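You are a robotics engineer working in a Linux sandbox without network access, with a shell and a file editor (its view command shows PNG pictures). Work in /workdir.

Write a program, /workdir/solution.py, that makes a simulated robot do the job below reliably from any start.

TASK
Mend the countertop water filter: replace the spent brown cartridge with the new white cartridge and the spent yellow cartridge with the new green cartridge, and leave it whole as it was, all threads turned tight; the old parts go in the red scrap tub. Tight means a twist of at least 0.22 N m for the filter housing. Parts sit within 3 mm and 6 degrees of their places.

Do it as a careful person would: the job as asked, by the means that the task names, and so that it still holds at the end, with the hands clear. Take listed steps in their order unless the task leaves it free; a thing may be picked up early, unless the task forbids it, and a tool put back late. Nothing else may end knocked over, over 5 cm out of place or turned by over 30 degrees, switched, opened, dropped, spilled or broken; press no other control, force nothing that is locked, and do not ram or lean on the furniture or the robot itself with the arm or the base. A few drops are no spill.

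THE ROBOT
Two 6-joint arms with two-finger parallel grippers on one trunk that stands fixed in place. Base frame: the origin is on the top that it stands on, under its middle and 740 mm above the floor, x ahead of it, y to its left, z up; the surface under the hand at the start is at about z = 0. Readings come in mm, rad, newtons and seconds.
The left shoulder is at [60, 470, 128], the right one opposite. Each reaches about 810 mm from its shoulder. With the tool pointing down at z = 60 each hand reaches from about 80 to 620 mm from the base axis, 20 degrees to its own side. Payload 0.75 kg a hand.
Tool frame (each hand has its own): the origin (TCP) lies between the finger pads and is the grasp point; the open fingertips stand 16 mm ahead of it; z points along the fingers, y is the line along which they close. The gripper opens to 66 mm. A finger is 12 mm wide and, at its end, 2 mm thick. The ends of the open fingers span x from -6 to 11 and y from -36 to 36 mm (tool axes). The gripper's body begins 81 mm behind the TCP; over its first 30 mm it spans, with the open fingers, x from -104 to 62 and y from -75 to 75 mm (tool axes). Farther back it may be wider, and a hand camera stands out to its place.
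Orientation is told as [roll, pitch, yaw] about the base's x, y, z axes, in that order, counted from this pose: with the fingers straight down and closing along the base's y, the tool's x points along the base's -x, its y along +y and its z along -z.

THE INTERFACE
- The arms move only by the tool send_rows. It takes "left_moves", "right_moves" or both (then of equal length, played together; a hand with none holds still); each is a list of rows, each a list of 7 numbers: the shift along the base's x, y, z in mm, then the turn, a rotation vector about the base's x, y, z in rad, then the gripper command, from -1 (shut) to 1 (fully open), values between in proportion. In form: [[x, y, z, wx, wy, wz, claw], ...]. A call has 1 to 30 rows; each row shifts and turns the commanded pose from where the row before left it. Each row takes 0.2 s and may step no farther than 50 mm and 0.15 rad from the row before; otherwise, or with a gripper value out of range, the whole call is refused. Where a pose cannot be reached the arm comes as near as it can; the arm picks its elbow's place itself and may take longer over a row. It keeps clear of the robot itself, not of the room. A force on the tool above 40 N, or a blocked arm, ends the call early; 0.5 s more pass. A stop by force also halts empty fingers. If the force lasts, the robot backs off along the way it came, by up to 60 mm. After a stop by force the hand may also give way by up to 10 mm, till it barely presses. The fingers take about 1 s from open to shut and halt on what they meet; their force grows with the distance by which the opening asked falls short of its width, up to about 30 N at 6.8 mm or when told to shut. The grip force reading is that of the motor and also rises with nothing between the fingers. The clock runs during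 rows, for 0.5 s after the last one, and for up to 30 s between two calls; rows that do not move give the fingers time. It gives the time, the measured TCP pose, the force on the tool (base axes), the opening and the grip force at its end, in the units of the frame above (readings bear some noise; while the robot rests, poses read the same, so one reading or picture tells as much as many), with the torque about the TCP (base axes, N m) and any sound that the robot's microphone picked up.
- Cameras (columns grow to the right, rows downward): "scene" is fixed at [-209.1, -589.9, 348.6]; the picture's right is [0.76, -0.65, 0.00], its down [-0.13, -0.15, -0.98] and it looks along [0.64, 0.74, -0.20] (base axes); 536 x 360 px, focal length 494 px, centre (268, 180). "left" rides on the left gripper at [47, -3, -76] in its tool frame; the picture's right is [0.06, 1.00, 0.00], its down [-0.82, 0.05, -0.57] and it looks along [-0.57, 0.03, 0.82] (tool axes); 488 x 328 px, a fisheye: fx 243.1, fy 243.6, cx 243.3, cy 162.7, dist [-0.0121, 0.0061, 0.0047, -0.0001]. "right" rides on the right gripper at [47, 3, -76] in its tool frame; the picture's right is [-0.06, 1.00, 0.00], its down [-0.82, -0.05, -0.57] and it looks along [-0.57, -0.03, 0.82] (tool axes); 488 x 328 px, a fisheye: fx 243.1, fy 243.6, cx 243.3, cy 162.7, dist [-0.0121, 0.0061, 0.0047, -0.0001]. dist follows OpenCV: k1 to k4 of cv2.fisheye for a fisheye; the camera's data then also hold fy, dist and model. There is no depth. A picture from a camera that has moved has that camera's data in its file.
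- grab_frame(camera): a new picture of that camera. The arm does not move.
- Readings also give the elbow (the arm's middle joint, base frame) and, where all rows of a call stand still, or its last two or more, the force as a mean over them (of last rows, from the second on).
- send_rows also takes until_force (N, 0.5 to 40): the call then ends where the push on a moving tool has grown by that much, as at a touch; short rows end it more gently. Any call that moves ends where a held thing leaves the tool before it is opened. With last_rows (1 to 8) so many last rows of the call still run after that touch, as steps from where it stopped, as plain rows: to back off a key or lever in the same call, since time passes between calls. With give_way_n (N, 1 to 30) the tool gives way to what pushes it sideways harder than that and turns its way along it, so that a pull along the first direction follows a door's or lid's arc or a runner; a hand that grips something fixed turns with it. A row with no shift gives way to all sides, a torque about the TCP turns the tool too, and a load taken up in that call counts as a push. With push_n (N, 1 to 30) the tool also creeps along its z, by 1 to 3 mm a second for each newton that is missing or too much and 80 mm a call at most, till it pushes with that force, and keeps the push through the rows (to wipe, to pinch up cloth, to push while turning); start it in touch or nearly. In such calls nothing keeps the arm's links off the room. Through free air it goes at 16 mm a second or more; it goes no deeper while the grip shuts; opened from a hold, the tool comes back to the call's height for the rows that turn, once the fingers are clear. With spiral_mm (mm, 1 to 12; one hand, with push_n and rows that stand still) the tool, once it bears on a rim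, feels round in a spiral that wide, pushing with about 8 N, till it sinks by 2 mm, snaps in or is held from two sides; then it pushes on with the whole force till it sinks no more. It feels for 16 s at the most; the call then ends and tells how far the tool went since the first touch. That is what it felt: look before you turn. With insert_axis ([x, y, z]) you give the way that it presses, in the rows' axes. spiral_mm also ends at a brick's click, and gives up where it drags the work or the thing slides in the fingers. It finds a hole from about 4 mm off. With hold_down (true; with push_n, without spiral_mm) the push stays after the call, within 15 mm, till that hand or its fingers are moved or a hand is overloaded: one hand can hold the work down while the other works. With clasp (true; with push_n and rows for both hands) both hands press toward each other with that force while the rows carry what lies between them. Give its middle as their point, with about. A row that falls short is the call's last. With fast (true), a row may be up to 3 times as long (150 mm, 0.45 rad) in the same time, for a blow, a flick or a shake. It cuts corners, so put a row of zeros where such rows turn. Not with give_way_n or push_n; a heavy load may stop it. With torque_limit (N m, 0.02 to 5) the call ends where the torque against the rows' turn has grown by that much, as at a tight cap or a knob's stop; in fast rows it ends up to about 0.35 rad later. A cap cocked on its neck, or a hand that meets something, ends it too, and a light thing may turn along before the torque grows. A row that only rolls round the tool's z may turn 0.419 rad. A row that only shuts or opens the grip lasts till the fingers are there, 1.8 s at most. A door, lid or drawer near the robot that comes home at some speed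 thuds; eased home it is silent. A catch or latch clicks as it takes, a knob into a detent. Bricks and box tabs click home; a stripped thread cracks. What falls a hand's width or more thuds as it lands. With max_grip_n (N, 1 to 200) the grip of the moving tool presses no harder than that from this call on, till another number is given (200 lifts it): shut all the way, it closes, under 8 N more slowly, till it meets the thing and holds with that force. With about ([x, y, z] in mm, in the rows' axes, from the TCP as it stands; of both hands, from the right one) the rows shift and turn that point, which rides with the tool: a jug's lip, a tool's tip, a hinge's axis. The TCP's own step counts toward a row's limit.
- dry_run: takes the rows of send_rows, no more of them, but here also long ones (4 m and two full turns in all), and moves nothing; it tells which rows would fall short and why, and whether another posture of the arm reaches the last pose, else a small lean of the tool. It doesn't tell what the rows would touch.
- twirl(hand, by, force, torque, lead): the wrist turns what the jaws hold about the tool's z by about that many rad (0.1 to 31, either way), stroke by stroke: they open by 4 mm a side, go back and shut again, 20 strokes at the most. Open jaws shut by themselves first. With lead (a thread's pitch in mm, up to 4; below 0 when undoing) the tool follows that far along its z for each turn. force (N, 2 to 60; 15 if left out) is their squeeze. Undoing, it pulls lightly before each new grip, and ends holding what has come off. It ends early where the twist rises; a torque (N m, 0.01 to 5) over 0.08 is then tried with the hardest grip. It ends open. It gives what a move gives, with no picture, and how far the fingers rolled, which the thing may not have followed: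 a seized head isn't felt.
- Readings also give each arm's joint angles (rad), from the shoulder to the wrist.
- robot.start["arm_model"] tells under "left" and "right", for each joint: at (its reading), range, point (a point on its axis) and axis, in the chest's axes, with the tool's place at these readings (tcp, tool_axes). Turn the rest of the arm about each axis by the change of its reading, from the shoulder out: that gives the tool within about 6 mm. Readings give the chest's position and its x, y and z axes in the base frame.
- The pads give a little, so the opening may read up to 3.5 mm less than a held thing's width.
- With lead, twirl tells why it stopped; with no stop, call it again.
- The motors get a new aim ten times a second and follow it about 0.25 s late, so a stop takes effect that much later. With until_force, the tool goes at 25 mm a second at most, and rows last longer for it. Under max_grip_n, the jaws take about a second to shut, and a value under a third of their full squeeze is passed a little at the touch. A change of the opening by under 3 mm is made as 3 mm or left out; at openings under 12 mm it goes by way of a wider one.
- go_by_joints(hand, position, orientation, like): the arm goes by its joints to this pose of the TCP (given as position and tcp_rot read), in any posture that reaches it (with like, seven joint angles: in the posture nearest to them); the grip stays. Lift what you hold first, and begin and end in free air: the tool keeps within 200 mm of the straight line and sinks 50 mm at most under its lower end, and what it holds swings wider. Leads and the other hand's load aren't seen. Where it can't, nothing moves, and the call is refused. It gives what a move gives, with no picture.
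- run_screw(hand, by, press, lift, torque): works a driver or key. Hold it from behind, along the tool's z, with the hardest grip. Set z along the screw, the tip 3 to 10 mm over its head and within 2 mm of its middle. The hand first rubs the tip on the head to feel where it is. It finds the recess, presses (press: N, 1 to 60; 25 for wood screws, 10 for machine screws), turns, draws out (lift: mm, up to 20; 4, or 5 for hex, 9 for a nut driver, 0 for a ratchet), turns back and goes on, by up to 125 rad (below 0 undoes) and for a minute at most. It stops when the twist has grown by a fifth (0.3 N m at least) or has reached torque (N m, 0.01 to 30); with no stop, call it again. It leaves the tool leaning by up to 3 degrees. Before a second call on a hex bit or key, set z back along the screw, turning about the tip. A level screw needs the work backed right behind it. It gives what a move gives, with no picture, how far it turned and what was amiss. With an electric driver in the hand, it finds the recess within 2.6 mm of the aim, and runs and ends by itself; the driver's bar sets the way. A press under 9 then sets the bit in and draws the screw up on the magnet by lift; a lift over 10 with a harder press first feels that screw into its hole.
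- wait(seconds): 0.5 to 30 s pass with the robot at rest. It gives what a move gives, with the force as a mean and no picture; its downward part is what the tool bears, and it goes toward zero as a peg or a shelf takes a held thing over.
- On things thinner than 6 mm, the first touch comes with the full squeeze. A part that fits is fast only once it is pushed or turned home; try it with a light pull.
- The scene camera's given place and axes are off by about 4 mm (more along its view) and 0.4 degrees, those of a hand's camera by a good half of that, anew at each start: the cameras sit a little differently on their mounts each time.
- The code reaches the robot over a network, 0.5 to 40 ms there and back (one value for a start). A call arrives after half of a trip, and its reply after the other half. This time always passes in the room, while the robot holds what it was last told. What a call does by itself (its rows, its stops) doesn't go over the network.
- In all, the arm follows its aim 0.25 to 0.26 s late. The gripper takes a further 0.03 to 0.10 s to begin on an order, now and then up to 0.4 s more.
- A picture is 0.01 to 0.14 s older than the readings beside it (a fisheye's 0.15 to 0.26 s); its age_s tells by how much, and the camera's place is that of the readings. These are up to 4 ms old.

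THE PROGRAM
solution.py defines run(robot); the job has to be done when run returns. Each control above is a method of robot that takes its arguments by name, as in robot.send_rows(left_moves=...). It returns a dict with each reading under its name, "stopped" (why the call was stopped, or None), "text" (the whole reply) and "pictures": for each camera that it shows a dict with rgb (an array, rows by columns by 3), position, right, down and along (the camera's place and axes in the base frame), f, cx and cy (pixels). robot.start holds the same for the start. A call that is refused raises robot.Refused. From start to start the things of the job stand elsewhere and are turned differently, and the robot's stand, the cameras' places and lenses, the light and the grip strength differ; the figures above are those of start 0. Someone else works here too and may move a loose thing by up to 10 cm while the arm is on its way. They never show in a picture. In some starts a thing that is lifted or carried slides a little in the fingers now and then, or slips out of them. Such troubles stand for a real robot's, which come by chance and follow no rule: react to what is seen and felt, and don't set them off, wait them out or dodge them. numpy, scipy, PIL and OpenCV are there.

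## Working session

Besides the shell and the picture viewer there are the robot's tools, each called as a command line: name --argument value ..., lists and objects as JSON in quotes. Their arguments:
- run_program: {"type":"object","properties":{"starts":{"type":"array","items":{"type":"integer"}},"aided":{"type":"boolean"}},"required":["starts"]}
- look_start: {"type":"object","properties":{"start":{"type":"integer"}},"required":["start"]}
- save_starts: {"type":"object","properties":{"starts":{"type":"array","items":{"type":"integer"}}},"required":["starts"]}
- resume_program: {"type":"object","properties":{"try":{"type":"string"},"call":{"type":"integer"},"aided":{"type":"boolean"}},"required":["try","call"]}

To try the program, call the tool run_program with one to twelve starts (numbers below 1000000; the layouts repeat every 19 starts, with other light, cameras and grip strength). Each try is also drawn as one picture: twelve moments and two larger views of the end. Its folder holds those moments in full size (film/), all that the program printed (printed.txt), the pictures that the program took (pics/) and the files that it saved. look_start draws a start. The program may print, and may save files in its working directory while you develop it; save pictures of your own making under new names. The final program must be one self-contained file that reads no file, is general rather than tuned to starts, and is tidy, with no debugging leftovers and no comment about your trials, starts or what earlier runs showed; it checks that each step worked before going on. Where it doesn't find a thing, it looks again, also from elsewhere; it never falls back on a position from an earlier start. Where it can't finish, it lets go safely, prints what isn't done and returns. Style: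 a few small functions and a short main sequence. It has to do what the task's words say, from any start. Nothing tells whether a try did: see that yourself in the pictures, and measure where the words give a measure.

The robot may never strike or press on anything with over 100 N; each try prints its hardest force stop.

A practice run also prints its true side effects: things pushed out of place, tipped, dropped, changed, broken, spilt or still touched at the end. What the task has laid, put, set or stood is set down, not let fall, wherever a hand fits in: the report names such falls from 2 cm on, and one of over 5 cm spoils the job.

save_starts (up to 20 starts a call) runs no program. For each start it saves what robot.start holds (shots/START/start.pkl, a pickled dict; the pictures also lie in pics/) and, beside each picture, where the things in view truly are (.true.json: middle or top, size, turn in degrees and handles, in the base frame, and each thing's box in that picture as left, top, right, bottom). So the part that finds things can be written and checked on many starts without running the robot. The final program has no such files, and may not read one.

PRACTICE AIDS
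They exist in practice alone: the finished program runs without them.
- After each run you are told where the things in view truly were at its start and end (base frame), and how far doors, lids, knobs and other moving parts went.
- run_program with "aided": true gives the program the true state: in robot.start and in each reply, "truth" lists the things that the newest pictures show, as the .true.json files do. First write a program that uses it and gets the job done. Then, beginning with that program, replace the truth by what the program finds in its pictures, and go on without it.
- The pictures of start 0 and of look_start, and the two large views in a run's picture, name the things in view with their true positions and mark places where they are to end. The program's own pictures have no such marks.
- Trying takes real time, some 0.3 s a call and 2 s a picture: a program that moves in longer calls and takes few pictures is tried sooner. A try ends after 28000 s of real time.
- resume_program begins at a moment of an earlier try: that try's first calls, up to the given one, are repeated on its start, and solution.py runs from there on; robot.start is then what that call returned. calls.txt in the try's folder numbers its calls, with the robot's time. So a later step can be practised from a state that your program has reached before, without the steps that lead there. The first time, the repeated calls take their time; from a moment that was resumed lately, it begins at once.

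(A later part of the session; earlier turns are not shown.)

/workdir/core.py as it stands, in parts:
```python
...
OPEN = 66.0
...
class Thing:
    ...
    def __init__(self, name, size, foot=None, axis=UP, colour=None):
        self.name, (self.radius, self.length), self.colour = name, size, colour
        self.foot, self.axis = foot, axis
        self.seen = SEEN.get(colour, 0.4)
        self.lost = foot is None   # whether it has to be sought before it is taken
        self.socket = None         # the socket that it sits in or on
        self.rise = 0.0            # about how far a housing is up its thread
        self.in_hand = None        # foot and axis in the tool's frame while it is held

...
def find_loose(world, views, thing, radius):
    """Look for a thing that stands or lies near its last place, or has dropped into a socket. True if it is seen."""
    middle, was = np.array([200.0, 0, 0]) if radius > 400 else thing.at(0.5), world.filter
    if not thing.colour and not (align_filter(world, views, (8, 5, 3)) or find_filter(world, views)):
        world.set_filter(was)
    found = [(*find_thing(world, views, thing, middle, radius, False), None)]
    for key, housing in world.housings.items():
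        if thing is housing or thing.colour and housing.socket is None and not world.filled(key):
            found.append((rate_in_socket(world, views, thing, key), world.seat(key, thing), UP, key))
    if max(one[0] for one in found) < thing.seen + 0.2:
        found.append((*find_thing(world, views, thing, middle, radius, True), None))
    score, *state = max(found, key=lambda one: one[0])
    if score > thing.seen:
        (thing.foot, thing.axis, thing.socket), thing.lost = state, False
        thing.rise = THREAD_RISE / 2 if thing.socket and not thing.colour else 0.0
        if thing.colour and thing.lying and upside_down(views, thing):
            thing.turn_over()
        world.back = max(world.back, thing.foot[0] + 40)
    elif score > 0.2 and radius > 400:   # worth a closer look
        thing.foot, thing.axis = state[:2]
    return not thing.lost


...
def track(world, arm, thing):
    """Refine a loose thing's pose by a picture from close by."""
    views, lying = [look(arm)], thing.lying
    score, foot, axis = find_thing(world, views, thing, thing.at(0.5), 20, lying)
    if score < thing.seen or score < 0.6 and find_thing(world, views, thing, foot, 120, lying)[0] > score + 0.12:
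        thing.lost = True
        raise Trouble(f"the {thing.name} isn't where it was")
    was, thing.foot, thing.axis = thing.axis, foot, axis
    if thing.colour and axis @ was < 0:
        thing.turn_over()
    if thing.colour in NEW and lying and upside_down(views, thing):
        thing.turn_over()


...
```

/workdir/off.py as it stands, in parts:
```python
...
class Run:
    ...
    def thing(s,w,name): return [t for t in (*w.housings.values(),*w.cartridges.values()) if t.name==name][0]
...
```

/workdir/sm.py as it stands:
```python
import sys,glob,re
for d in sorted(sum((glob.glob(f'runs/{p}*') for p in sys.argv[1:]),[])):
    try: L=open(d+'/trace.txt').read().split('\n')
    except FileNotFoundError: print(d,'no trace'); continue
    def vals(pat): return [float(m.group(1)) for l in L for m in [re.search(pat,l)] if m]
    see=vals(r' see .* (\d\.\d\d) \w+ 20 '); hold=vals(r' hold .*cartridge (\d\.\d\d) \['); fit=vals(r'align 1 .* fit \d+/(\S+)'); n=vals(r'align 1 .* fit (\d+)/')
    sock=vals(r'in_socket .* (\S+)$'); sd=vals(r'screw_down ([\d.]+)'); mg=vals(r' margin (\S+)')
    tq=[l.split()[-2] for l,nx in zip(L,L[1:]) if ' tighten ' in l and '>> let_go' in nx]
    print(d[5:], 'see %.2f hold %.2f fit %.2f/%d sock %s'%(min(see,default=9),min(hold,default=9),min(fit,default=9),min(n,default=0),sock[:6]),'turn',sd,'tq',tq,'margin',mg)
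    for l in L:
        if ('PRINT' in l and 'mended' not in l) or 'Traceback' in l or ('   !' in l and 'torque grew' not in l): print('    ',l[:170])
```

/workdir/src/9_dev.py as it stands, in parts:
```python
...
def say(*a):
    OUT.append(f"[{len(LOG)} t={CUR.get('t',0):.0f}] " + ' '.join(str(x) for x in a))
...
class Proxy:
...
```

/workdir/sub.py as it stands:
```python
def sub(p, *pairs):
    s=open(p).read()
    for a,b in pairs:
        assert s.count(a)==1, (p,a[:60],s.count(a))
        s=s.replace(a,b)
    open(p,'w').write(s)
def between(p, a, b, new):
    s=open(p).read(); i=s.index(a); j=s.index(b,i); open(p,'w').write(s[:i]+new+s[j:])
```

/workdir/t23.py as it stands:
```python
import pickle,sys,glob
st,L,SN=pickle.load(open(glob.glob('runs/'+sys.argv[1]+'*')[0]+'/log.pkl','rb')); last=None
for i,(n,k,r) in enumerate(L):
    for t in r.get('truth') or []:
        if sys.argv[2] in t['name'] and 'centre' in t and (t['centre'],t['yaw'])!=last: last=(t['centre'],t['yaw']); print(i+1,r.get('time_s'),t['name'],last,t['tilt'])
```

```bash
cd /workdir && grep -H "PRINT.*held thing left\|has left the" runs/*/trace.txt | cut -c1-140; for r in 018_start7 018_start1; do n=$(grep -n "held thing left" runs/$r/trace.txt | head -1 | cut -d: -f1); sed -n $((n-5)),$((n+1))p runs/$r/trace.txt | cut -c1-150; done; python3 t23.py 027_start22 housing | grep -v "300.0\|299.0" | sed -n 1,14p | cut -c1-80
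```

```text
runs/018_start7/trace.txt:[99 t=165] PRINT Mishap: the left arm was stopped: stopped in row 14 (left hand): the held thing left the tool; th
runs/018_start7/trace.txt:[321 t=446] PRINT Mishap: the left arm was stopped: stopped in row 6 (left hand): the held thing left the tool; th
runs/024_start11/trace.txt:[97 t=177] PRINT Mishap: the left arm was stopped: stopped in row 12 (left hand): the held thing left the tool; t
runs/025_start2/trace.txt:[301 t=479] PRINT Mishap: the left arm was stopped: stopped in row 6 (left hand): the held thing left the tool; th
runs/027_start22/trace.txt:[174 t=280] PRINT Mishap: the left arm was stopped: stopped in row 6 (left hand): the held thing left the tool; t
[95 t=156]        roll l 1 p [206.8  17.3 144.9] tip z 144.9  F [-2.4, 4.6, -4.1] T [-0.29, -0.16, -0.08] j6 2.84 gap 52.4 True
[96 t=160]        line l 1 p [206.9  15.8 246.4] tip z 143.4 miss [-0.3 -0.9  0.4] 0.4 F [-5.5, 15.1, -7.9] T [-0.1, -0.09, 0.03] j6 2.85 gap 52.4 
[98 t=160]     hold housing of the brown cartridge 0.73 [ 1.3 -0.1 93.7] -1.7 gap 52.4 est [206.7  16.8 208.6] tilt 1.0 err [ 5.7  2.8 -1.4] truetilt 
[98 t=160] >> park left
[98 t=160]     choose left 96 0 room 68
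[99 t=165]    ! send_rows stopped in row 14 (left hand): the held thing left the tool; the commanded pose is now the measured one heard: thud | stoppe
[99 t=165] PRINT Mishap: the left arm was stopped: stopped in row 14 (left hand): the held thing left the tool; the commanded pose is now the measured
95 163.2 filter housing ([297.0, 19.0, 210.0], 133.0) 3
96 164.2 filter housing ([297.0, 19.0, 210.0], 133.0) 3
97 None filter housing ([297.0, 19.0, 210.0], 133.0) 3
98 172.7 filter housing ([198.0, 244.0, 132.0], 34.0) 1
99 174.4 filter housing ([203.0, 237.0, 88.0], 34.0) 1
100 175.4 filter housing ([203.0, 238.0, 88.0], 34.0) 1
101 None filter housing ([203.0, 238.0, 88.0], 34.0) 1
102 177.5 filter housing ([201.0, 240.0, 61.0], 34.0) 0
103 178.7 filter housing ([201.0, 240.0, 56.0], 34.0) 0
104 179.8 filter housing ([201.0, 240.0, 56.0], 34.0) 0
105 180.8 filter housing ([201.0, 240.0, 56.0], 34.0) 0
106 181.9 filter housing ([201.0, 240.0, 56.0], 34.0) 0
107 183.8 filter housing ([201.0, 240.0, 56.0], 34.0) 0
108 184.9 filter housing ([201.0, 240.0, 56.0], 34.0) 0sed: invalid option -- '5'
Usage: sed [OPTION]... {script-only-if-no-other-script} [input-file]...

  -n, --quiet, --silent
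                 suppress automatic printing of pattern space
      --debug
                 annotate program execution
  -e script, --expression=script
                 add the script to the commands to be executed
  -f script-file, --file=script-file
                 add the contents of script-file to the commands to be executed
  --follow-symlinks
                 follow symlinks when processing in place
  -i[SUFFIX], --in-place[=SUFFIX]
                 edit files in place (makes backup if SUFFIX supplied)
  -l N, --line-length=N
                 specify the desired line-wrap length for the 'l' command
  --posix
                 disable all GNU extensions.
  -E, -r, --regexp-extended
                 use extended regular expressions in the script
                 (for portability use POSIX -E).
  -s, --separate
                 consider files as separate rather than as a single,
                 continuous long stream.
      --sandbox
                 operate in sandbox mode (disable e/r/w commands).
  -u, --unbuffered
                 load minimal amounts of data from the input files and flush
                 the output buffers more often
  -z, --null-data
                 separate lines by NUL characters
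      --help     display this help and exit
      --version  output version information and exit

If no -e, --expression, -f, or --file option is given, then the first
non-option argument is taken as the sed script to interpret.  All
remaining arguments are names of input files; if no input files are
specified, then the standard input is read.

GNU sed home page: <https://www.gnu.org/software/sed/>.
General help using GNU software: <https://www.gnu.org/gethelp/>.
```

```bash
cd /workdir && cat > ed.py <<'E'
from sub import *
sub('src/3_vision.py',('''        self.socket = None         # the socket''','''        self.misses = 0            # searches in vain since it was last seen from close by
        self.socket = None         # the socket'''))
sub('src/6_looks.py',('''    if score > thing.seen:
        (thing.foot''','''    thing.misses += 1
    if score > max(0.3, thing.seen + 0.04 - 0.04 * thing.misses):
        (thing.foot'''),
('''    was, thing.foot, thing.axis = thing.axis, foot, axis
''','''    was, thing.foot, thing.axis, thing.misses = thing.axis, foot, axis, 0
'''))
sub('src/3_vision.py',('searches in vain since','searches since'))
E
python3 ed.py; cat > src/9_drop.py <<'E'

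# ---- dev only: let things fall on purpose to exercise the recovery
_plain = Proxy.__getattr__
def _dropping(s, name):
    call = _plain(s, name)
    if name != 'send_rows': return call
    if 'plan' not in CUR:
        rng = np.random.default_rng(int(abs(s.start['left_position'][0]) * 10) + int(abs(s.start['right_position'][1]) * 1000))
        names = ['brown cartridge', 'white cartridge', 'yellow cartridge', 'green cartridge', 'housing of the brown cartridge', 'housing of the yellow cartridge']
        CUR['plan'] = {names[i]: [int(rng.integers(4, 42)), int(rng.integers(0, 2)) if i > 3 else 0] for i in rng.permutation(6)[:NDROPS]}
        say('PRINT plan', CUR['plan']); CUR['rows'] = 0; CUR['was'] = None
    def send(**k):
        side = 'left' if 'left_moves' in k else 'right'; arm = CUR['world'].arms[side == 'right']; rows = k[side + '_moves']
        held = arm.held and arm.held.name
        if held != CUR['was']:
            if CUR['was'] in CUR['plan']: CUR['plan'][CUR['was']][1] -= 1
            CUR['was'], CUR['rows'] = held, 0
        if held in CUR['plan'] and CUR['plan'][held][1] <= 0 and rows[0][6] < -0.99:
            cut = CUR['plan'][held][0] - CUR['rows']; CUR['rows'] += len(rows)
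            if cut < len(rows) - 1:
                del CUR['plan'][held]; g = min(1, 2 * (arm.gap + 12) / OPEN - 1); cut = max(cut, 0)
                call(**{side + '_moves': rows[:cut] + [r[:6] + [g] for r in rows[cut:cut + 3]]})
                r = dict(call(**{side + '_moves': [[0] * 6 + [-1]] * 2})); r['stopped'] = 'DEV DROP'
                say('PRINT dropped', held, 'from', r[side + '_position']); return r
        return call(**k)
    return send
Proxy.__getattr__ = _dropping
NDROPS = 2
E
cat > build.sh <<'E'
cd /workdir && cat src/[1-8]*.py > core.py && case "$1" in final) cp core.py solution.py;; drop) cat core.py src/9_dev.py src/9_drop.py > solution.py;; *) cat core.py src/9_dev.py > solution.py;; esac && python3 -c "import solution" && wc -l core.py
E
sh build.sh drop
```

```text
1574 core.py
```

run_program --starts '[30,32,33,35,37,39]' --aided true

```text
start 30: the program ran to its end; ended at 487 s after 317 calls; force stops 11, the hardest at 59 N; side effects: none; picture: runs/028_start30/film.png
truly, at the start (base frame, mm): red seal middle [300.0, 15.0, 40.0], turned -90.0 degrees; white cartridge middle [55.0, 131.0, 48.0], turned 120.0 degrees; red seal middle [300.0, -70.0, 40.0], turned -90.0 degrees; black cartridge middle [300.0, -70.0, 86.0], turned -90.0 degrees; red seal middle [300.0, -155.0, 40.0], turned -90.0 degrees; green cartridge middle [202.0, 193.0, 48.0], turned 34.0 degrees; filter housing middle [300.0, 15.0, 98.0], turned -90.0 degrees; filter housing middle [300.0, -70.0, 98.0], turned -90.0 degrees; filter housing middle [300.0, -155.0, 98.0], turned -90.0 degrees; filter spout middle [300.0, -265.0, 125.0], turned -90.0 degrees; spent brown cartridge middle [300.0, 15.0, 86.0], turned -90.0 degrees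; spent yellow cartridge middle [300.0, -155.0, 86.0], turned -90.0 degrees; red scrap tub top [328.0, 207.0, 4.0], turned -84.0 degrees; filter base middle [300.0, -91.0, 30.0], turned -90.0 degrees; red scrap tub middle [328.0, 207.0, 20.0], turned -84.0 degrees; leaflet middle [562.0, 175.0, 133.0], turned -81.0 degrees
truly, at the end (base frame, mm): red seal middle [300.0, 15.0, 40.0], turned -90.0 degrees; white cartridge middle [82.0, 162.0, 17.0], turned -171.0 degrees; red seal middle [300.0, -70.0, 40.0], turned -90.0 degrees; black cartridge middle [300.0, -70.0, 86.0], turned -90.0 degrees; red seal middle [300.0, -155.0, 40.0], turned -90.0 degrees; green cartridge middle [202.0, 193.0, 48.0], turned 34.0 degrees; filter housing middle [145.0, 39.0, 56.0], turned 18.0 degrees; filter housing middle [300.0, -70.0, 98.0], turned -90.0 degrees; filter housing middle [300.0, -155.0, 98.0], turned -90.0 degrees; filter spout middle [300.0, -265.0, 125.0], turned -90.0 degrees; spent brown cartridge middle [342.0, 215.0, 21.0], turned 6.0 degrees; spent yellow cartridge middle [300.0, -155.0, 86.0], turned -90.0 degrees; red scrap tub top [328.0, 207.0, 4.0], turned -84.0 degrees; red scrap tub middle [328.0, 207.0, 20.0], turned -84.0 degrees; seal board middle [440.0, -240.0, 13.0], turned -90.0 degrees; filter base middle [300.0, -91.0, 30.0], turned -90.0 degrees
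Mishap: the left arm was stopped: DEV DROP
Mishap: the left arm was stopped: stopped in row 5 (left hand): the force on the tool passed its limit at 42 N (the readings are from after the stop); the commanded pose is now the measured one
Mishap: the left arm was stopped: stopped in row 5 (left hand): the force on the tool passed its limit at 44 N (the readings are from after the stop); the commanded pose is now the measured one
Mishap: the left arm was stopped: stopped in row 5 (left hand): the force on the tool passed its limit at 54 N (the readings are from after the stop); the commanded pose is now the measured one
Mishap: the left arm was stopped: stopped in row 5 (left hand): the force on the tool passed its limit at 51 N (the readings are from after the stop); the commanded pose is now the measured one
Mishap: the left arm was stopped: stopped in row 2 (left hand): the force on the tool passed its limit at 59 N (the readings are from after the stop); the commanded pose is now the measured one
Mishap: the left arm was stopped: stopped in row 5 (left hand): the force on the tool passed its limit at 40 N (the readings are from after the stop); the commanded pose is now the measured one
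Mishap: the left arm was stopped: stopped in row 5 (left hand): the force on the tool passed its limit at 42 N (the readings are from after the stop); the commanded pose is now the measured one
Mishap: the left arm was stopped: stopped in row 5 (left hand): the force on the tool passed its limit at 54 N (the readings are from after the stop); the commanded pose is now the measured one
Mishap: the left arm was stopped: stopped in row 2 (left hand): the force on the tool passed its limit at 55 N (the readings are from after the stop); the commanded pose is now the measured one
Mishap: the left arm was stopped: stopped in row 5 (left hand): the force on the tool passed its limit at 49 N (the readings are from after the stop); the commanded pose is now the measured one
Mishap: the left arm was stopped: stopped in row 5 (left hand): the force on the tool passed its limit at 40 N (the readings are from after the stop); the commanded pose is now the measured one
Not done: seat the white cartridge; screw the housing tight over the white cartridge; take the housing off the yellow cartridge; lay the yellow cartridge in the tub; seat the green cartridge; screw the housing tight over the green cartridge
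calls 317 time 486.9 cpu 47

start 32: the program ran to its end; ended at 824 s after 491 calls; force stops 0; side effects: none; picture: runs/028_start32/film.png
truly, at the start (base frame, mm): red seal middle [200.0, 15.0, 40.0], turned -90.0 degrees; white cartridge middle [47.0, -85.0, 48.0], turned -126.0 degrees; red seal middle [200.0, -70.0, 40.0], turned -90.0 degrees; black cartridge middle [200.0, -70.0, 86.0], turned -90.0 degrees; red seal middle [200.0, -155.0, 40.0], turned -90.0 degrees; green cartridge middle [97.0, 135.0, 48.0], turned -121.0 degrees; filter housing middle [200.0, 15.0, 98.0], turned -90.0 degrees; filter housing middle [200.0, -70.0, 98.0], turned -90.0 degrees; filter housing middle [200.0, -155.0, 98.0], turned -90.0 degrees; filter spout middle [200.0, -265.0, 125.0], turned -90.0 degrees; spent brown cartridge middle [200.0, 15.0, 86.0], turned -90.0 degrees; spent yellow cartridge middle [200.0, -155.0, 86.0], turned -90.0 degrees; red scrap tub top [280.0, 198.0, 4.0], turned -101.0 degrees; leaflet middle [517.0, 63.0, 133.0], turned -90.0 degrees; seal board middle [340.0, -240.0, 13.0], turned -90.0 degrees; filter base middle [200.0, -91.0, 30.0], turned -90.0 degrees
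truly, at the end (base frame, mm): red seal middle [200.0, 16.0, 40.0], turned -90.0 degrees; white cartridge middle [200.0, 16.0, 86.0], turned -156.0 degrees; red seal middle [200.0, -69.0, 40.0], turned -90.0 degrees; black cartridge middle [200.0, -69.0, 86.0], turned -90.0 degrees; red seal middle [200.0, -154.0, 40.0], turned -90.0 degrees; green cartridge middle [200.0, -154.0, 86.0], turned -132.0 degrees; filter housing middle [200.0, 16.0, 98.0], turned 34.0 degrees; filter housing middle [200.0, -69.0, 98.0], turned -90.0 degrees; filter housing middle [200.0, -154.0, 98.0], turned -102.0 degrees; filter spout middle [200.0, -264.0, 125.0], turned -90.0 degrees; spent brown cartridge middle [266.0, 217.0, 21.0], turned -32.0 degrees; spent yellow cartridge middle [301.0, 182.0, 21.0], turned 154.0 degrees; red scrap tub top [281.0, 198.0, 4.0], turned -101.0 degrees; seal board middle [340.0, -240.0, 13.0], turned -90.0 degrees; red scrap tub middle [281.0, 198.0, 20.0], turned -101.0 degrees; filter base middle [200.0, -90.0, 30.0], turned -90.0 degrees
Mishap: the left arm was stopped: DEV DROP
Mishap: the right arm was stopped: DEV DROP
Mishap: the left arm was stopped: stopped in row 9 (left hand): the held thing left the tool; the commanded pose is now the measured one
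The filter is mended.
calls 491 time 823.8 cpu 72

start 33: the program ran to its end; ended at 764 s after 469 calls; force stops 0; side effects: none; picture: runs/028_start33/film.png
truly, at the start (base frame, mm): red seal middle [300.0, 15.0, 40.0], turned -90.0 degrees; white cartridge middle [143.0, 331.0, 48.0], turned 129.0 degrees; red seal middle [300.0, -70.0, 40.0], turned -90.0 degrees; black cartridge middle [300.0, -70.0, 86.0], turned -90.0 degrees; red seal middle [300.0, -155.0, 40.0], turned -90.0 degrees; green cartridge middle [142.0, -101.0, 48.0], turned 103.0 degrees; filter housing middle [300.0, 15.0, 98.0], turned -90.0 degrees; filter housing middle [300.0, -70.0, 98.0], turned -90.0 degrees; filter housing middle [300.0, -155.0, 98.0], turned -90.0 degrees; filter spout middle [300.0, -265.0, 125.0], turned -90.0 degrees; spent brown cartridge middle [300.0, 15.0, 86.0], turned -90.0 degrees; spent yellow cartridge middle [300.0, -155.0, 86.0], turned -90.0 degrees; red scrap tub top [370.0, 204.0, 4.0], turned -108.0 degrees; filter base middle [300.0, -91.0, 30.0], turned -90.0 degrees; red scrap tub middle [370.0, 204.0, 20.0], turned -108.0 degrees; seal board middle [440.0, -240.0, 13.0], turned -90.0 degrees
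truly, at the end (base frame, mm): red seal middle [300.0, 14.0, 40.0], turned -90.0 degrees; white cartridge middle [300.0, 13.0, 86.0], turned 158.0 degrees; red seal middle [300.0, -71.0, 40.0], turned -90.0 degrees; black cartridge middle [299.0, -71.0, 86.0], turned -90.0 degrees; red seal middle [299.0, -156.0, 40.0], turned -90.0 degrees; green cartridge middle [299.0, -156.0, 86.0], turned -177.0 degrees; filter housing middle [300.0, 14.0, 98.0], turned 21.0 degrees; filter housing middle [300.0, -71.0, 98.0], turned -90.0 degrees; filter housing middle [299.0, -156.0, 98.0], turned -85.0 degrees; filter spout middle [299.0, -266.0, 125.0], turned -90.0 degrees; spent brown cartridge middle [328.0, 211.0, 21.0], turned -18.0 degrees; spent yellow cartridge middle [383.0, 192.0, 20.0], turned -19.0 degrees; red scrap tub top [368.0, 203.0, 4.0], turned -109.0 degrees; red scrap tub middle [368.0, 203.0, 20.0], turned -109.0 degrees; seal board middle [440.0, -240.0, 13.0], turned -90.0 degrees; filter base middle [299.0, -92.0, 30.0], turned -90.0 degrees
Mishap: the left arm was stopped: DEV DROP
Mishap: the right arm was stopped: DEV DROP
The filter is mended.
calls 469 time 763.6 cpu 48

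start 35: the program ran to its end; ended at 1479 s after 847 calls; force stops 0; side effects: wf housing2 on the floor; picture: runs/028_start35/film.png
truly, at the start (base frame, mm): red seal middle [200.0, 65.0, 40.0], turned -90.0 degrees; white cartridge middle [-20.0, 189.0, 48.0], turned 129.0 degrees; red seal middle [200.0, -20.0, 40.0], turned -90.0 degrees; black cartridge middle [200.0, -20.0, 86.0], turned -90.0 degrees; red seal middle [200.0, -105.0, 40.0], turned -90.0 degrees; green cartridge middle [305.0, 65.0, 48.0], turned 40.0 degrees; filter housing middle [200.0, 65.0, 98.0], turned -90.0 degrees; filter housing middle [200.0, -20.0, 98.0], turned -90.0 degrees; filter housing middle [200.0, -105.0, 98.0], turned -90.0 degrees; filter spout middle [200.0, -215.0, 125.0], turned -90.0 degrees; spent brown cartridge middle [200.0, 65.0, 86.0], turned -90.0 degrees; spent yellow cartridge middle [200.0, -105.0, 86.0], turned -90.0 degrees; red scrap tub top [254.0, 285.0, 4.0], turned -80.0 degrees; seal board middle [340.0, -190.0, 13.0], turned -90.0 degrees; filter base middle [200.0, -41.0, 30.0], turned -90.0 degrees; leaflet middle [498.0, 83.0, 133.0], turned -92.0 degrees
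truly, at the end (base frame, mm): red seal middle [199.0, 66.0, 40.0], turned -90.0 degrees; white cartridge middle [199.0, 66.0, 86.0], turned 126.0 degrees; red seal middle [199.0, -19.0, 40.0], turned -90.0 degrees; black cartridge middle [199.0, -19.0, 86.0], turned -90.0 degrees; red seal middle [200.0, -104.0, 40.0], turned -90.0 degrees; green cartridge middle [200.0, -104.0, 86.0], turned -40.0 degrees; filter housing middle [199.0, 66.0, 98.0], turned 16.0 degrees; filter housing middle [199.0, -19.0, 98.0], turned -90.0 degrees; filter spout middle [200.0, -214.0, 125.0], turned -90.0 degrees; spent brown cartridge middle [227.0, 274.0, 20.0], turned 12.0 degrees; spent yellow cartridge middle [263.0, 290.0, 21.0], turned 7.0 degrees; red scrap tub top [252.0, 283.0, 4.0], turned -81.0 degrees; red scrap tub middle [252.0, 283.0, 20.0], turned -81.0 degrees; seal board middle [340.0, -190.0, 13.0], turned -90.0 degrees
Mishap: the left arm was stopped: DEV DROP
Mishap: the right arm was stopped: DEV DROP
Mishap: the housing of the yellow cartridge isn't in sight
Mishap: the right hand has missed the housing of the yellow cartridge
Mishap: the right hand has missed the housing of the yellow cartridge
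Mishap: the right hand has missed the housing of the yellow cartridge
Mishap: the right hand has missed the housing of the yellow cartridge
Mishap: the right hand has missed the housing of the yellow cartridge
Mishap: the right hand has missed the housing of the yellow cartridge
Mishap: the right hand has missed the housing of the yellow cartridge
Mishap: the right hand has missed the housing of the yellow cartridge
Mishap: the right hand has missed the housing of the yellow cartridge
Mishap: the right hand has missed the housing of the yellow cartridge
Not done: screw the housing tight over the green cartridge
calls 847 time 1478.8 cpu 166

start 37: the program ran to its end; ended at 676 s after 404 calls; force stops 0; side effects: wf spent brown was dropped, not set down; picture: runs/028_start37/film.png
truly, at the start (base frame, mm): red seal middle [300.0, 15.0, 40.0], turned -90.0 degrees; white cartridge middle [129.0, 77.0, 48.0], turned -25.0 degrees; red seal middle [300.0, -70.0, 40.0], turned -90.0 degrees; black cartridge middle [300.0, -70.0, 86.0], turned -90.0 degrees; red seal middle [300.0, -155.0, 40.0], turned -90.0 degrees; green cartridge middle [168.0, -66.0, 48.0], turned 134.0 degrees; filter housing middle [300.0, 15.0, 98.0], turned -90.0 degrees; filter housing middle [300.0, -70.0, 98.0], turned -90.0 degrees; filter housing middle [300.0, -155.0, 98.0], turned -90.0 degrees; filter spout middle [300.0, -265.0, 125.0], turned -90.0 degrees; spent brown cartridge middle [300.0, 15.0, 86.0], turned -90.0 degrees; spent yellow cartridge middle [300.0, -155.0, 86.0], turned -90.0 degrees; red scrap tub top [390.0, 223.0, 4.0], turned -103.0 degrees; filter base middle [300.0, -91.0, 30.0], turned -90.0 degrees; red scrap tub middle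 [390.0, 223.0, 20.0], turned -103.0 degrees; seal board middle [440.0, -240.0, 13.0], turned -90.0 degrees
truly, at the end (base frame, mm): red seal middle [299.0, 16.0, 40.0], turned -90.0 degrees; white cartridge middle [299.0, 15.0, 86.0], turned -36.0 degrees; red seal middle [299.0, -69.0, 40.0], turned -90.0 degrees; black cartridge middle [300.0, -69.0, 86.0], turned -90.0 degrees; red seal middle [300.0, -154.0, 40.0], turned -90.0 degrees; green cartridge middle [299.0, -155.0, 86.0], turned -135.0 degrees; filter housing middle [299.0, 16.0, 98.0], turned 18.0 degrees; filter housing middle [299.0, -69.0, 98.0], turned -90.0 degrees; filter housing middle [300.0, -154.0, 98.0], turned -104.0 degrees; filter spout middle [300.0, -264.0, 125.0], turned -90.0 degrees; spent brown cartridge middle [402.0, 215.0, 21.0], turned -175.0 degrees; spent yellow cartridge middle [356.0, 227.0, 21.0], turned -11.0 degrees; red scrap tub top [391.0, 224.0, 4.0], turned -103.0 degrees; red scrap tub middle [391.0, 224.0, 20.0], turned -103.0 degrees; seal board middle [440.0, -240.0, 13.0], turned -90.0 degrees; filter base middle [299.0, -90.0, 30.0], turned -90.0 degrees
Mishap: the left arm was stopped: DEV DROP
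Mishap: the left arm was stopped: DEV DROP
The filter is mended.
calls 404 time 675.6 cpu 45

start 39: the program ran to its end; ended at 926 s after 498 calls; force stops 0; side effects: none; picture: runs/028_start39/film.png
truly, at the start (base frame, mm): red seal middle [250.0, 65.0, 40.0], turned -90.0 degrees; red seal middle [250.0, -20.0, 40.0], turned -90.0 degrees; black cartridge middle [250.0, -20.0, 86.0], turned -90.0 degrees; red seal middle [250.0, -105.0, 40.0], turned -90.0 degrees; green cartridge middle [142.0, 89.0, 48.0], turned -110.0 degrees; filter housing middle [250.0, 65.0, 98.0], turned -90.0 degrees; filter housing middle [250.0, -20.0, 98.0], turned -90.0 degrees; filter housing middle [250.0, -105.0, 98.0], turned -90.0 degrees; filter spout middle [250.0, -214.0, 125.0], turned -90.0 degrees; spent brown cartridge middle [250.0, 65.0, 86.0], turned -90.0 degrees; spent yellow cartridge middle [250.0, -105.0, 86.0], turned -90.0 degrees; red scrap tub top [258.0, 300.0, 4.0], turned 49.0 degrees; leaflet middle [484.0, 185.0, 133.0], turned -88.0 degrees; seal board middle [390.0, -190.0, 13.0], turned -90.0 degrees; filter base middle [250.0, -41.0, 30.0], turned -90.0 degrees; red scrap tub middle [258.0, 300.0, 20.0], turned 49.0 degrees
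truly, at the end (base frame, mm): red seal middle [250.0, 65.0, 40.0], turned -90.0 degrees; white cartridge middle [250.0, 66.0, 86.0], turned 159.0 degrees; red seal middle [250.0, -20.0, 40.0], turned -90.0 degrees; black cartridge middle [250.0, -20.0, 86.0], turned -90.0 degrees; red seal middle [250.0, -105.0, 40.0], turned -90.0 degrees; green cartridge middle [250.0, -105.0, 86.0], turned -173.0 degrees; filter housing middle [250.0, 65.0, 98.0], turned -119.0 degrees; filter housing middle [250.0, -20.0, 98.0], turned -90.0 degrees; filter housing middle [250.0, -105.0, 98.0], turned -64.0 degrees; filter spout middle [250.0, -215.0, 125.0], turned -90.0 degrees; spent brown cartridge middle [238.0, 322.0, 21.0], turned -43.0 degrees; spent yellow cartridge middle [271.0, 283.0, 21.0], turned 138.0 degrees; red scrap tub top [258.0, 300.0, 4.0], turned 49.0 degrees; red scrap tub middle [258.0, 300.0, 20.0], turned 49.0 degrees; seal board middle [390.0, -190.0, 13.0], turned -90.0 degrees; leaflet middle [484.0, 185.0, 133.0], turned -88.0 degrees
Mishap: the left arm was stopped: DEV DROP
Mishap: the left arm was stopped: DEV DROP
The filter is mended.
calls 498 time 926.2 cpu 60
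```

```bash
cd /workdir && ls && wc -l src/*.py && python3 sm.py 028 2>&1 | tail -60
```

```text
bh.pkl
bh.py
bh_res.pkl
bl.py
bl2.py
bl3.py
body.py
bs.pkl
bs.py
bs2.py
build.sh
bund.py
bx.sh
core.py
dev.py
dev2.py
dims.py
ed.py
exp
exp.py
fit0.py
fit1.py
hs.py
lay.pkl
lay.py
mont.py
off.py
pics
res.pkl
runs
shots
sm.py
solution.py
src
start0
sub.py
t1.py
t10.py
t11.py
t12.py
t13.py
t14.py
t15.py
t16.py
t17.py
t18.py
t19.py
t2.py
t20.py
t21.py
t22.py
t23.py
t24.py
t25.py
t26.py
t27.py
t28.py
t29.py
t3.py
t30.py
t31.py
t4.py
t5.py
t6.py
t7.py
t8.py
t9.py
t_survey.py
tr.sh
v
viz.py
x1.py
   77 src/1_head.py
  237 src/2_arm.py
  465 src/3_vision.py
   78 src/4_world.py
  111 src/5_moves.py
  147 src/6_looks.py
  459 src/7_skills.py
   90 src/9_dev.py
   28 src/9_drop.py
 1692 total
     [259 t=408]    ! send_rows stopped in row 5 (left hand): the force on the tool passed its limit at 42 N (the readings are from after the stop); the commanded pose is now 
     [259 t=408] PRINT Mishap: the left arm was stopped: stopped in row 5 (left hand): the force on the tool passed its limit at 42 N (the readings are from after the stop); t
     [271 t=424]    ! send_rows stopped in row 5 (left hand): the force on the tool passed its limit at 54 N (the readings are from after the stop); the commanded pose is now 
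     [271 t=424] PRINT Mishap: the left arm was stopped: stopped in row 5 (left hand): the force on the tool passed its limit at 54 N (the readings are from after the stop); t
     [287 t=443]    ! send_rows stopped in row 2 (left hand): the force on the tool passed its limit at 55 N (the readings are from after the stop); the commanded pose is now 
     [287 t=443] PRINT Mishap: the left arm was stopped: stopped in row 2 (left hand): the force on the tool passed its limit at 55 N (the readings are from after the stop); t
     [298 t=458]    ! send_rows stopped in row 5 (left hand): the force on the tool passed its limit at 49 N (the readings are from after the stop); the commanded pose is now 
     [298 t=458] PRINT Mishap: the left arm was stopped: stopped in row 5 (left hand): the force on the tool passed its limit at 49 N (the readings are from after the stop); t
     [311 t=474]    ! send_rows stopped in row 5 (left hand): the force on the tool passed its limit at 40 N (the readings are from after the stop); the commanded pose is now 
     [311 t=474] PRINT Mishap: the left arm was stopped: stopped in row 5 (left hand): the force on the tool passed its limit at 40 N (the readings are from after the stop); t
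     [317 t=487] PRINT Not done: seat the white cartridge; screw the housing tight over the white cartridge; take the housing off the yellow cartridge; lay the yellow cartridg
028_start32 see 0.64 hold 0.69 fit 0.87/78 sock [0.05, 0.74, 0.06, 0.03, 0.8] turn [18.11, 17.99] tq ['0.63', '1.07'] margin [-0.0]
     [1 t=1] PRINT plan {'yellow cartridge': [36, 0], 'brown cartridge': [36, 0]}
     [127 t=227] PRINT dropped brown cartridge from [268.5, 213.3, 117.6]
     [127 t=227] PRINT Mishap: the left arm was stopped: DEV DROP
     [289 t=503]    ! send_rows None heard: thud
     [290 t=505] PRINT dropped yellow cartridge from [84.8, 65.8, 146.5]
     [290 t=505] PRINT Mishap: the right arm was stopped: DEV DROP
     [323 t=559]    ! send_rows stopped in row 9 (left hand): the held thing left the tool; the commanded pose is now the measured one stopped in row 9 (left hand): the held t
     [323 t=559] PRINT Mishap: the left arm was stopped: stopped in row 9 (left hand): the held thing left the tool; the commanded pose is now the measured one
028_start33 see 0.61 hold 0.63 fit 0.84/56 sock [0.75, 0.74, 0.8] turn [18.0, 17.98] tq ['0.82', '0.85'] margin []
     [1 t=1] PRINT plan {'green cartridge': [38, 0], 'brown cartridge': [8, 0]}
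     [127 t=210] PRINT dropped brown cartridge from [300.2, 18.9, 203.8]
     [127 t=210] PRINT Mishap: the left arm was stopped: DEV DROP
     [389 t=639] PRINT dropped green cartridge from [301.3, -156.9, 140.6]
     [389 t=639] PRINT Mishap: the right arm was stopped: DEV DROP
028_start35 see 0.62 hold 0.67 fit 0.87/95 sock [0.77, 0.81, 0.43, 0.39, 0.35, 0.4] turn [19.26] tq ['0.59'] margin []
     [1 t=1] PRINT plan {'housing of the brown cartridge': [34, 1], 'housing of the yellow cartridge': [16, 1]}
     [185 t=304]    ! send_rows None heard: thud
     [186 t=306] PRINT dropped housing of the brown cartridge from [198.6, 73.5, 204.1]
     [186 t=306] PRINT Mishap: the left arm was stopped: DEV DROP
     [386 t=694]    ! send_rows None heard: thud
     [387 t=696]    ! send_rows None heard: thud
     [387 t=696] PRINT dropped housing of the yellow cartridge from [49.6, -153.3, 273.9]
     [387 t=696] PRINT Mishap: the right arm was stopped: DEV DROP
     [452 t=780] PRINT Mishap: the housing of the yellow cartridge isn't in sight
     [523 t=937] PRINT Mishap: the right hand has missed the housing of the yellow cartridge
     [558 t=996] PRINT Mishap: the right hand has missed the housing of the yellow cartridge
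     [590 t=1052] PRINT Mishap: the right hand has missed the housing of the yellow cartridge
     [625 t=1110] PRINT Mishap: the right hand has missed the housing of the yellow cartridge
     [658 t=1166] PRINT Mishap: the right hand has missed the housing of the yellow cartridge
     [694 t=1224] PRINT Mishap: the right hand has missed the housing of the yellow cartridge
     [731 t=1284] PRINT Mishap: the right hand has missed the housing of the yellow cartridge
     [768 t=1343] PRINT Mishap: the right hand has missed the housing of the yellow cartridge
     [804 t=1402] PRINT Mishap: the right hand has missed the housing of the yellow cartridge
     [841 t=1462] PRINT Mishap: the right hand has missed the housing of the yellow cartridge
     [847 t=1479] PRINT Not done: screw the housing tight over the green cartridge
028_start37 see 0.61 hold 0.69 fit 0.83/36 sock [0.05, 0.73, 0.81] turn [18.0, 18.02] tq ['0.77', '0.7'] margin []
     [1 t=1] PRINT plan {'brown cartridge': [36, 0], 'white cartridge': [33, 0]}
     [123 t=207] PRINT dropped brown cartridge from [376.3, 221.9, 172.1]
     [123 t=207] PRINT Mishap: the left arm was stopped: DEV DROP
     [170 t=268] PRINT dropped white cartridge from [297.9, 14.5, 122.5]
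     [170 t=268] PRINT Mishap: the left arm was stopped: DEV DROP
028_start39 see 0.61 hold 0.63 fit 0.86/58 sock [0.73, 0.82, 0.81] turn [18.97, 18.02, 18.02] tq ['0.65', '1.0'] margin []
     [1 t=1] PRINT plan {'yellow cartridge': [13, 0], 'housing of the brown cartridge': [11, 0]}
     [94 t=175]    ! send_rows None heard: thud
     [95 t=176] PRINT dropped housing of the brown cartridge from [248.9, 68.8, 249.7]
     [95 t=176] PRINT Mishap: the left arm was stopped: DEV DROP
     [343 t=665] PRINT dropped yellow cartridge from [251.9, -92.7, 243.5]
     [343 t=665] PRINT Mishap: the left arm was stopped: DEV DROP
```

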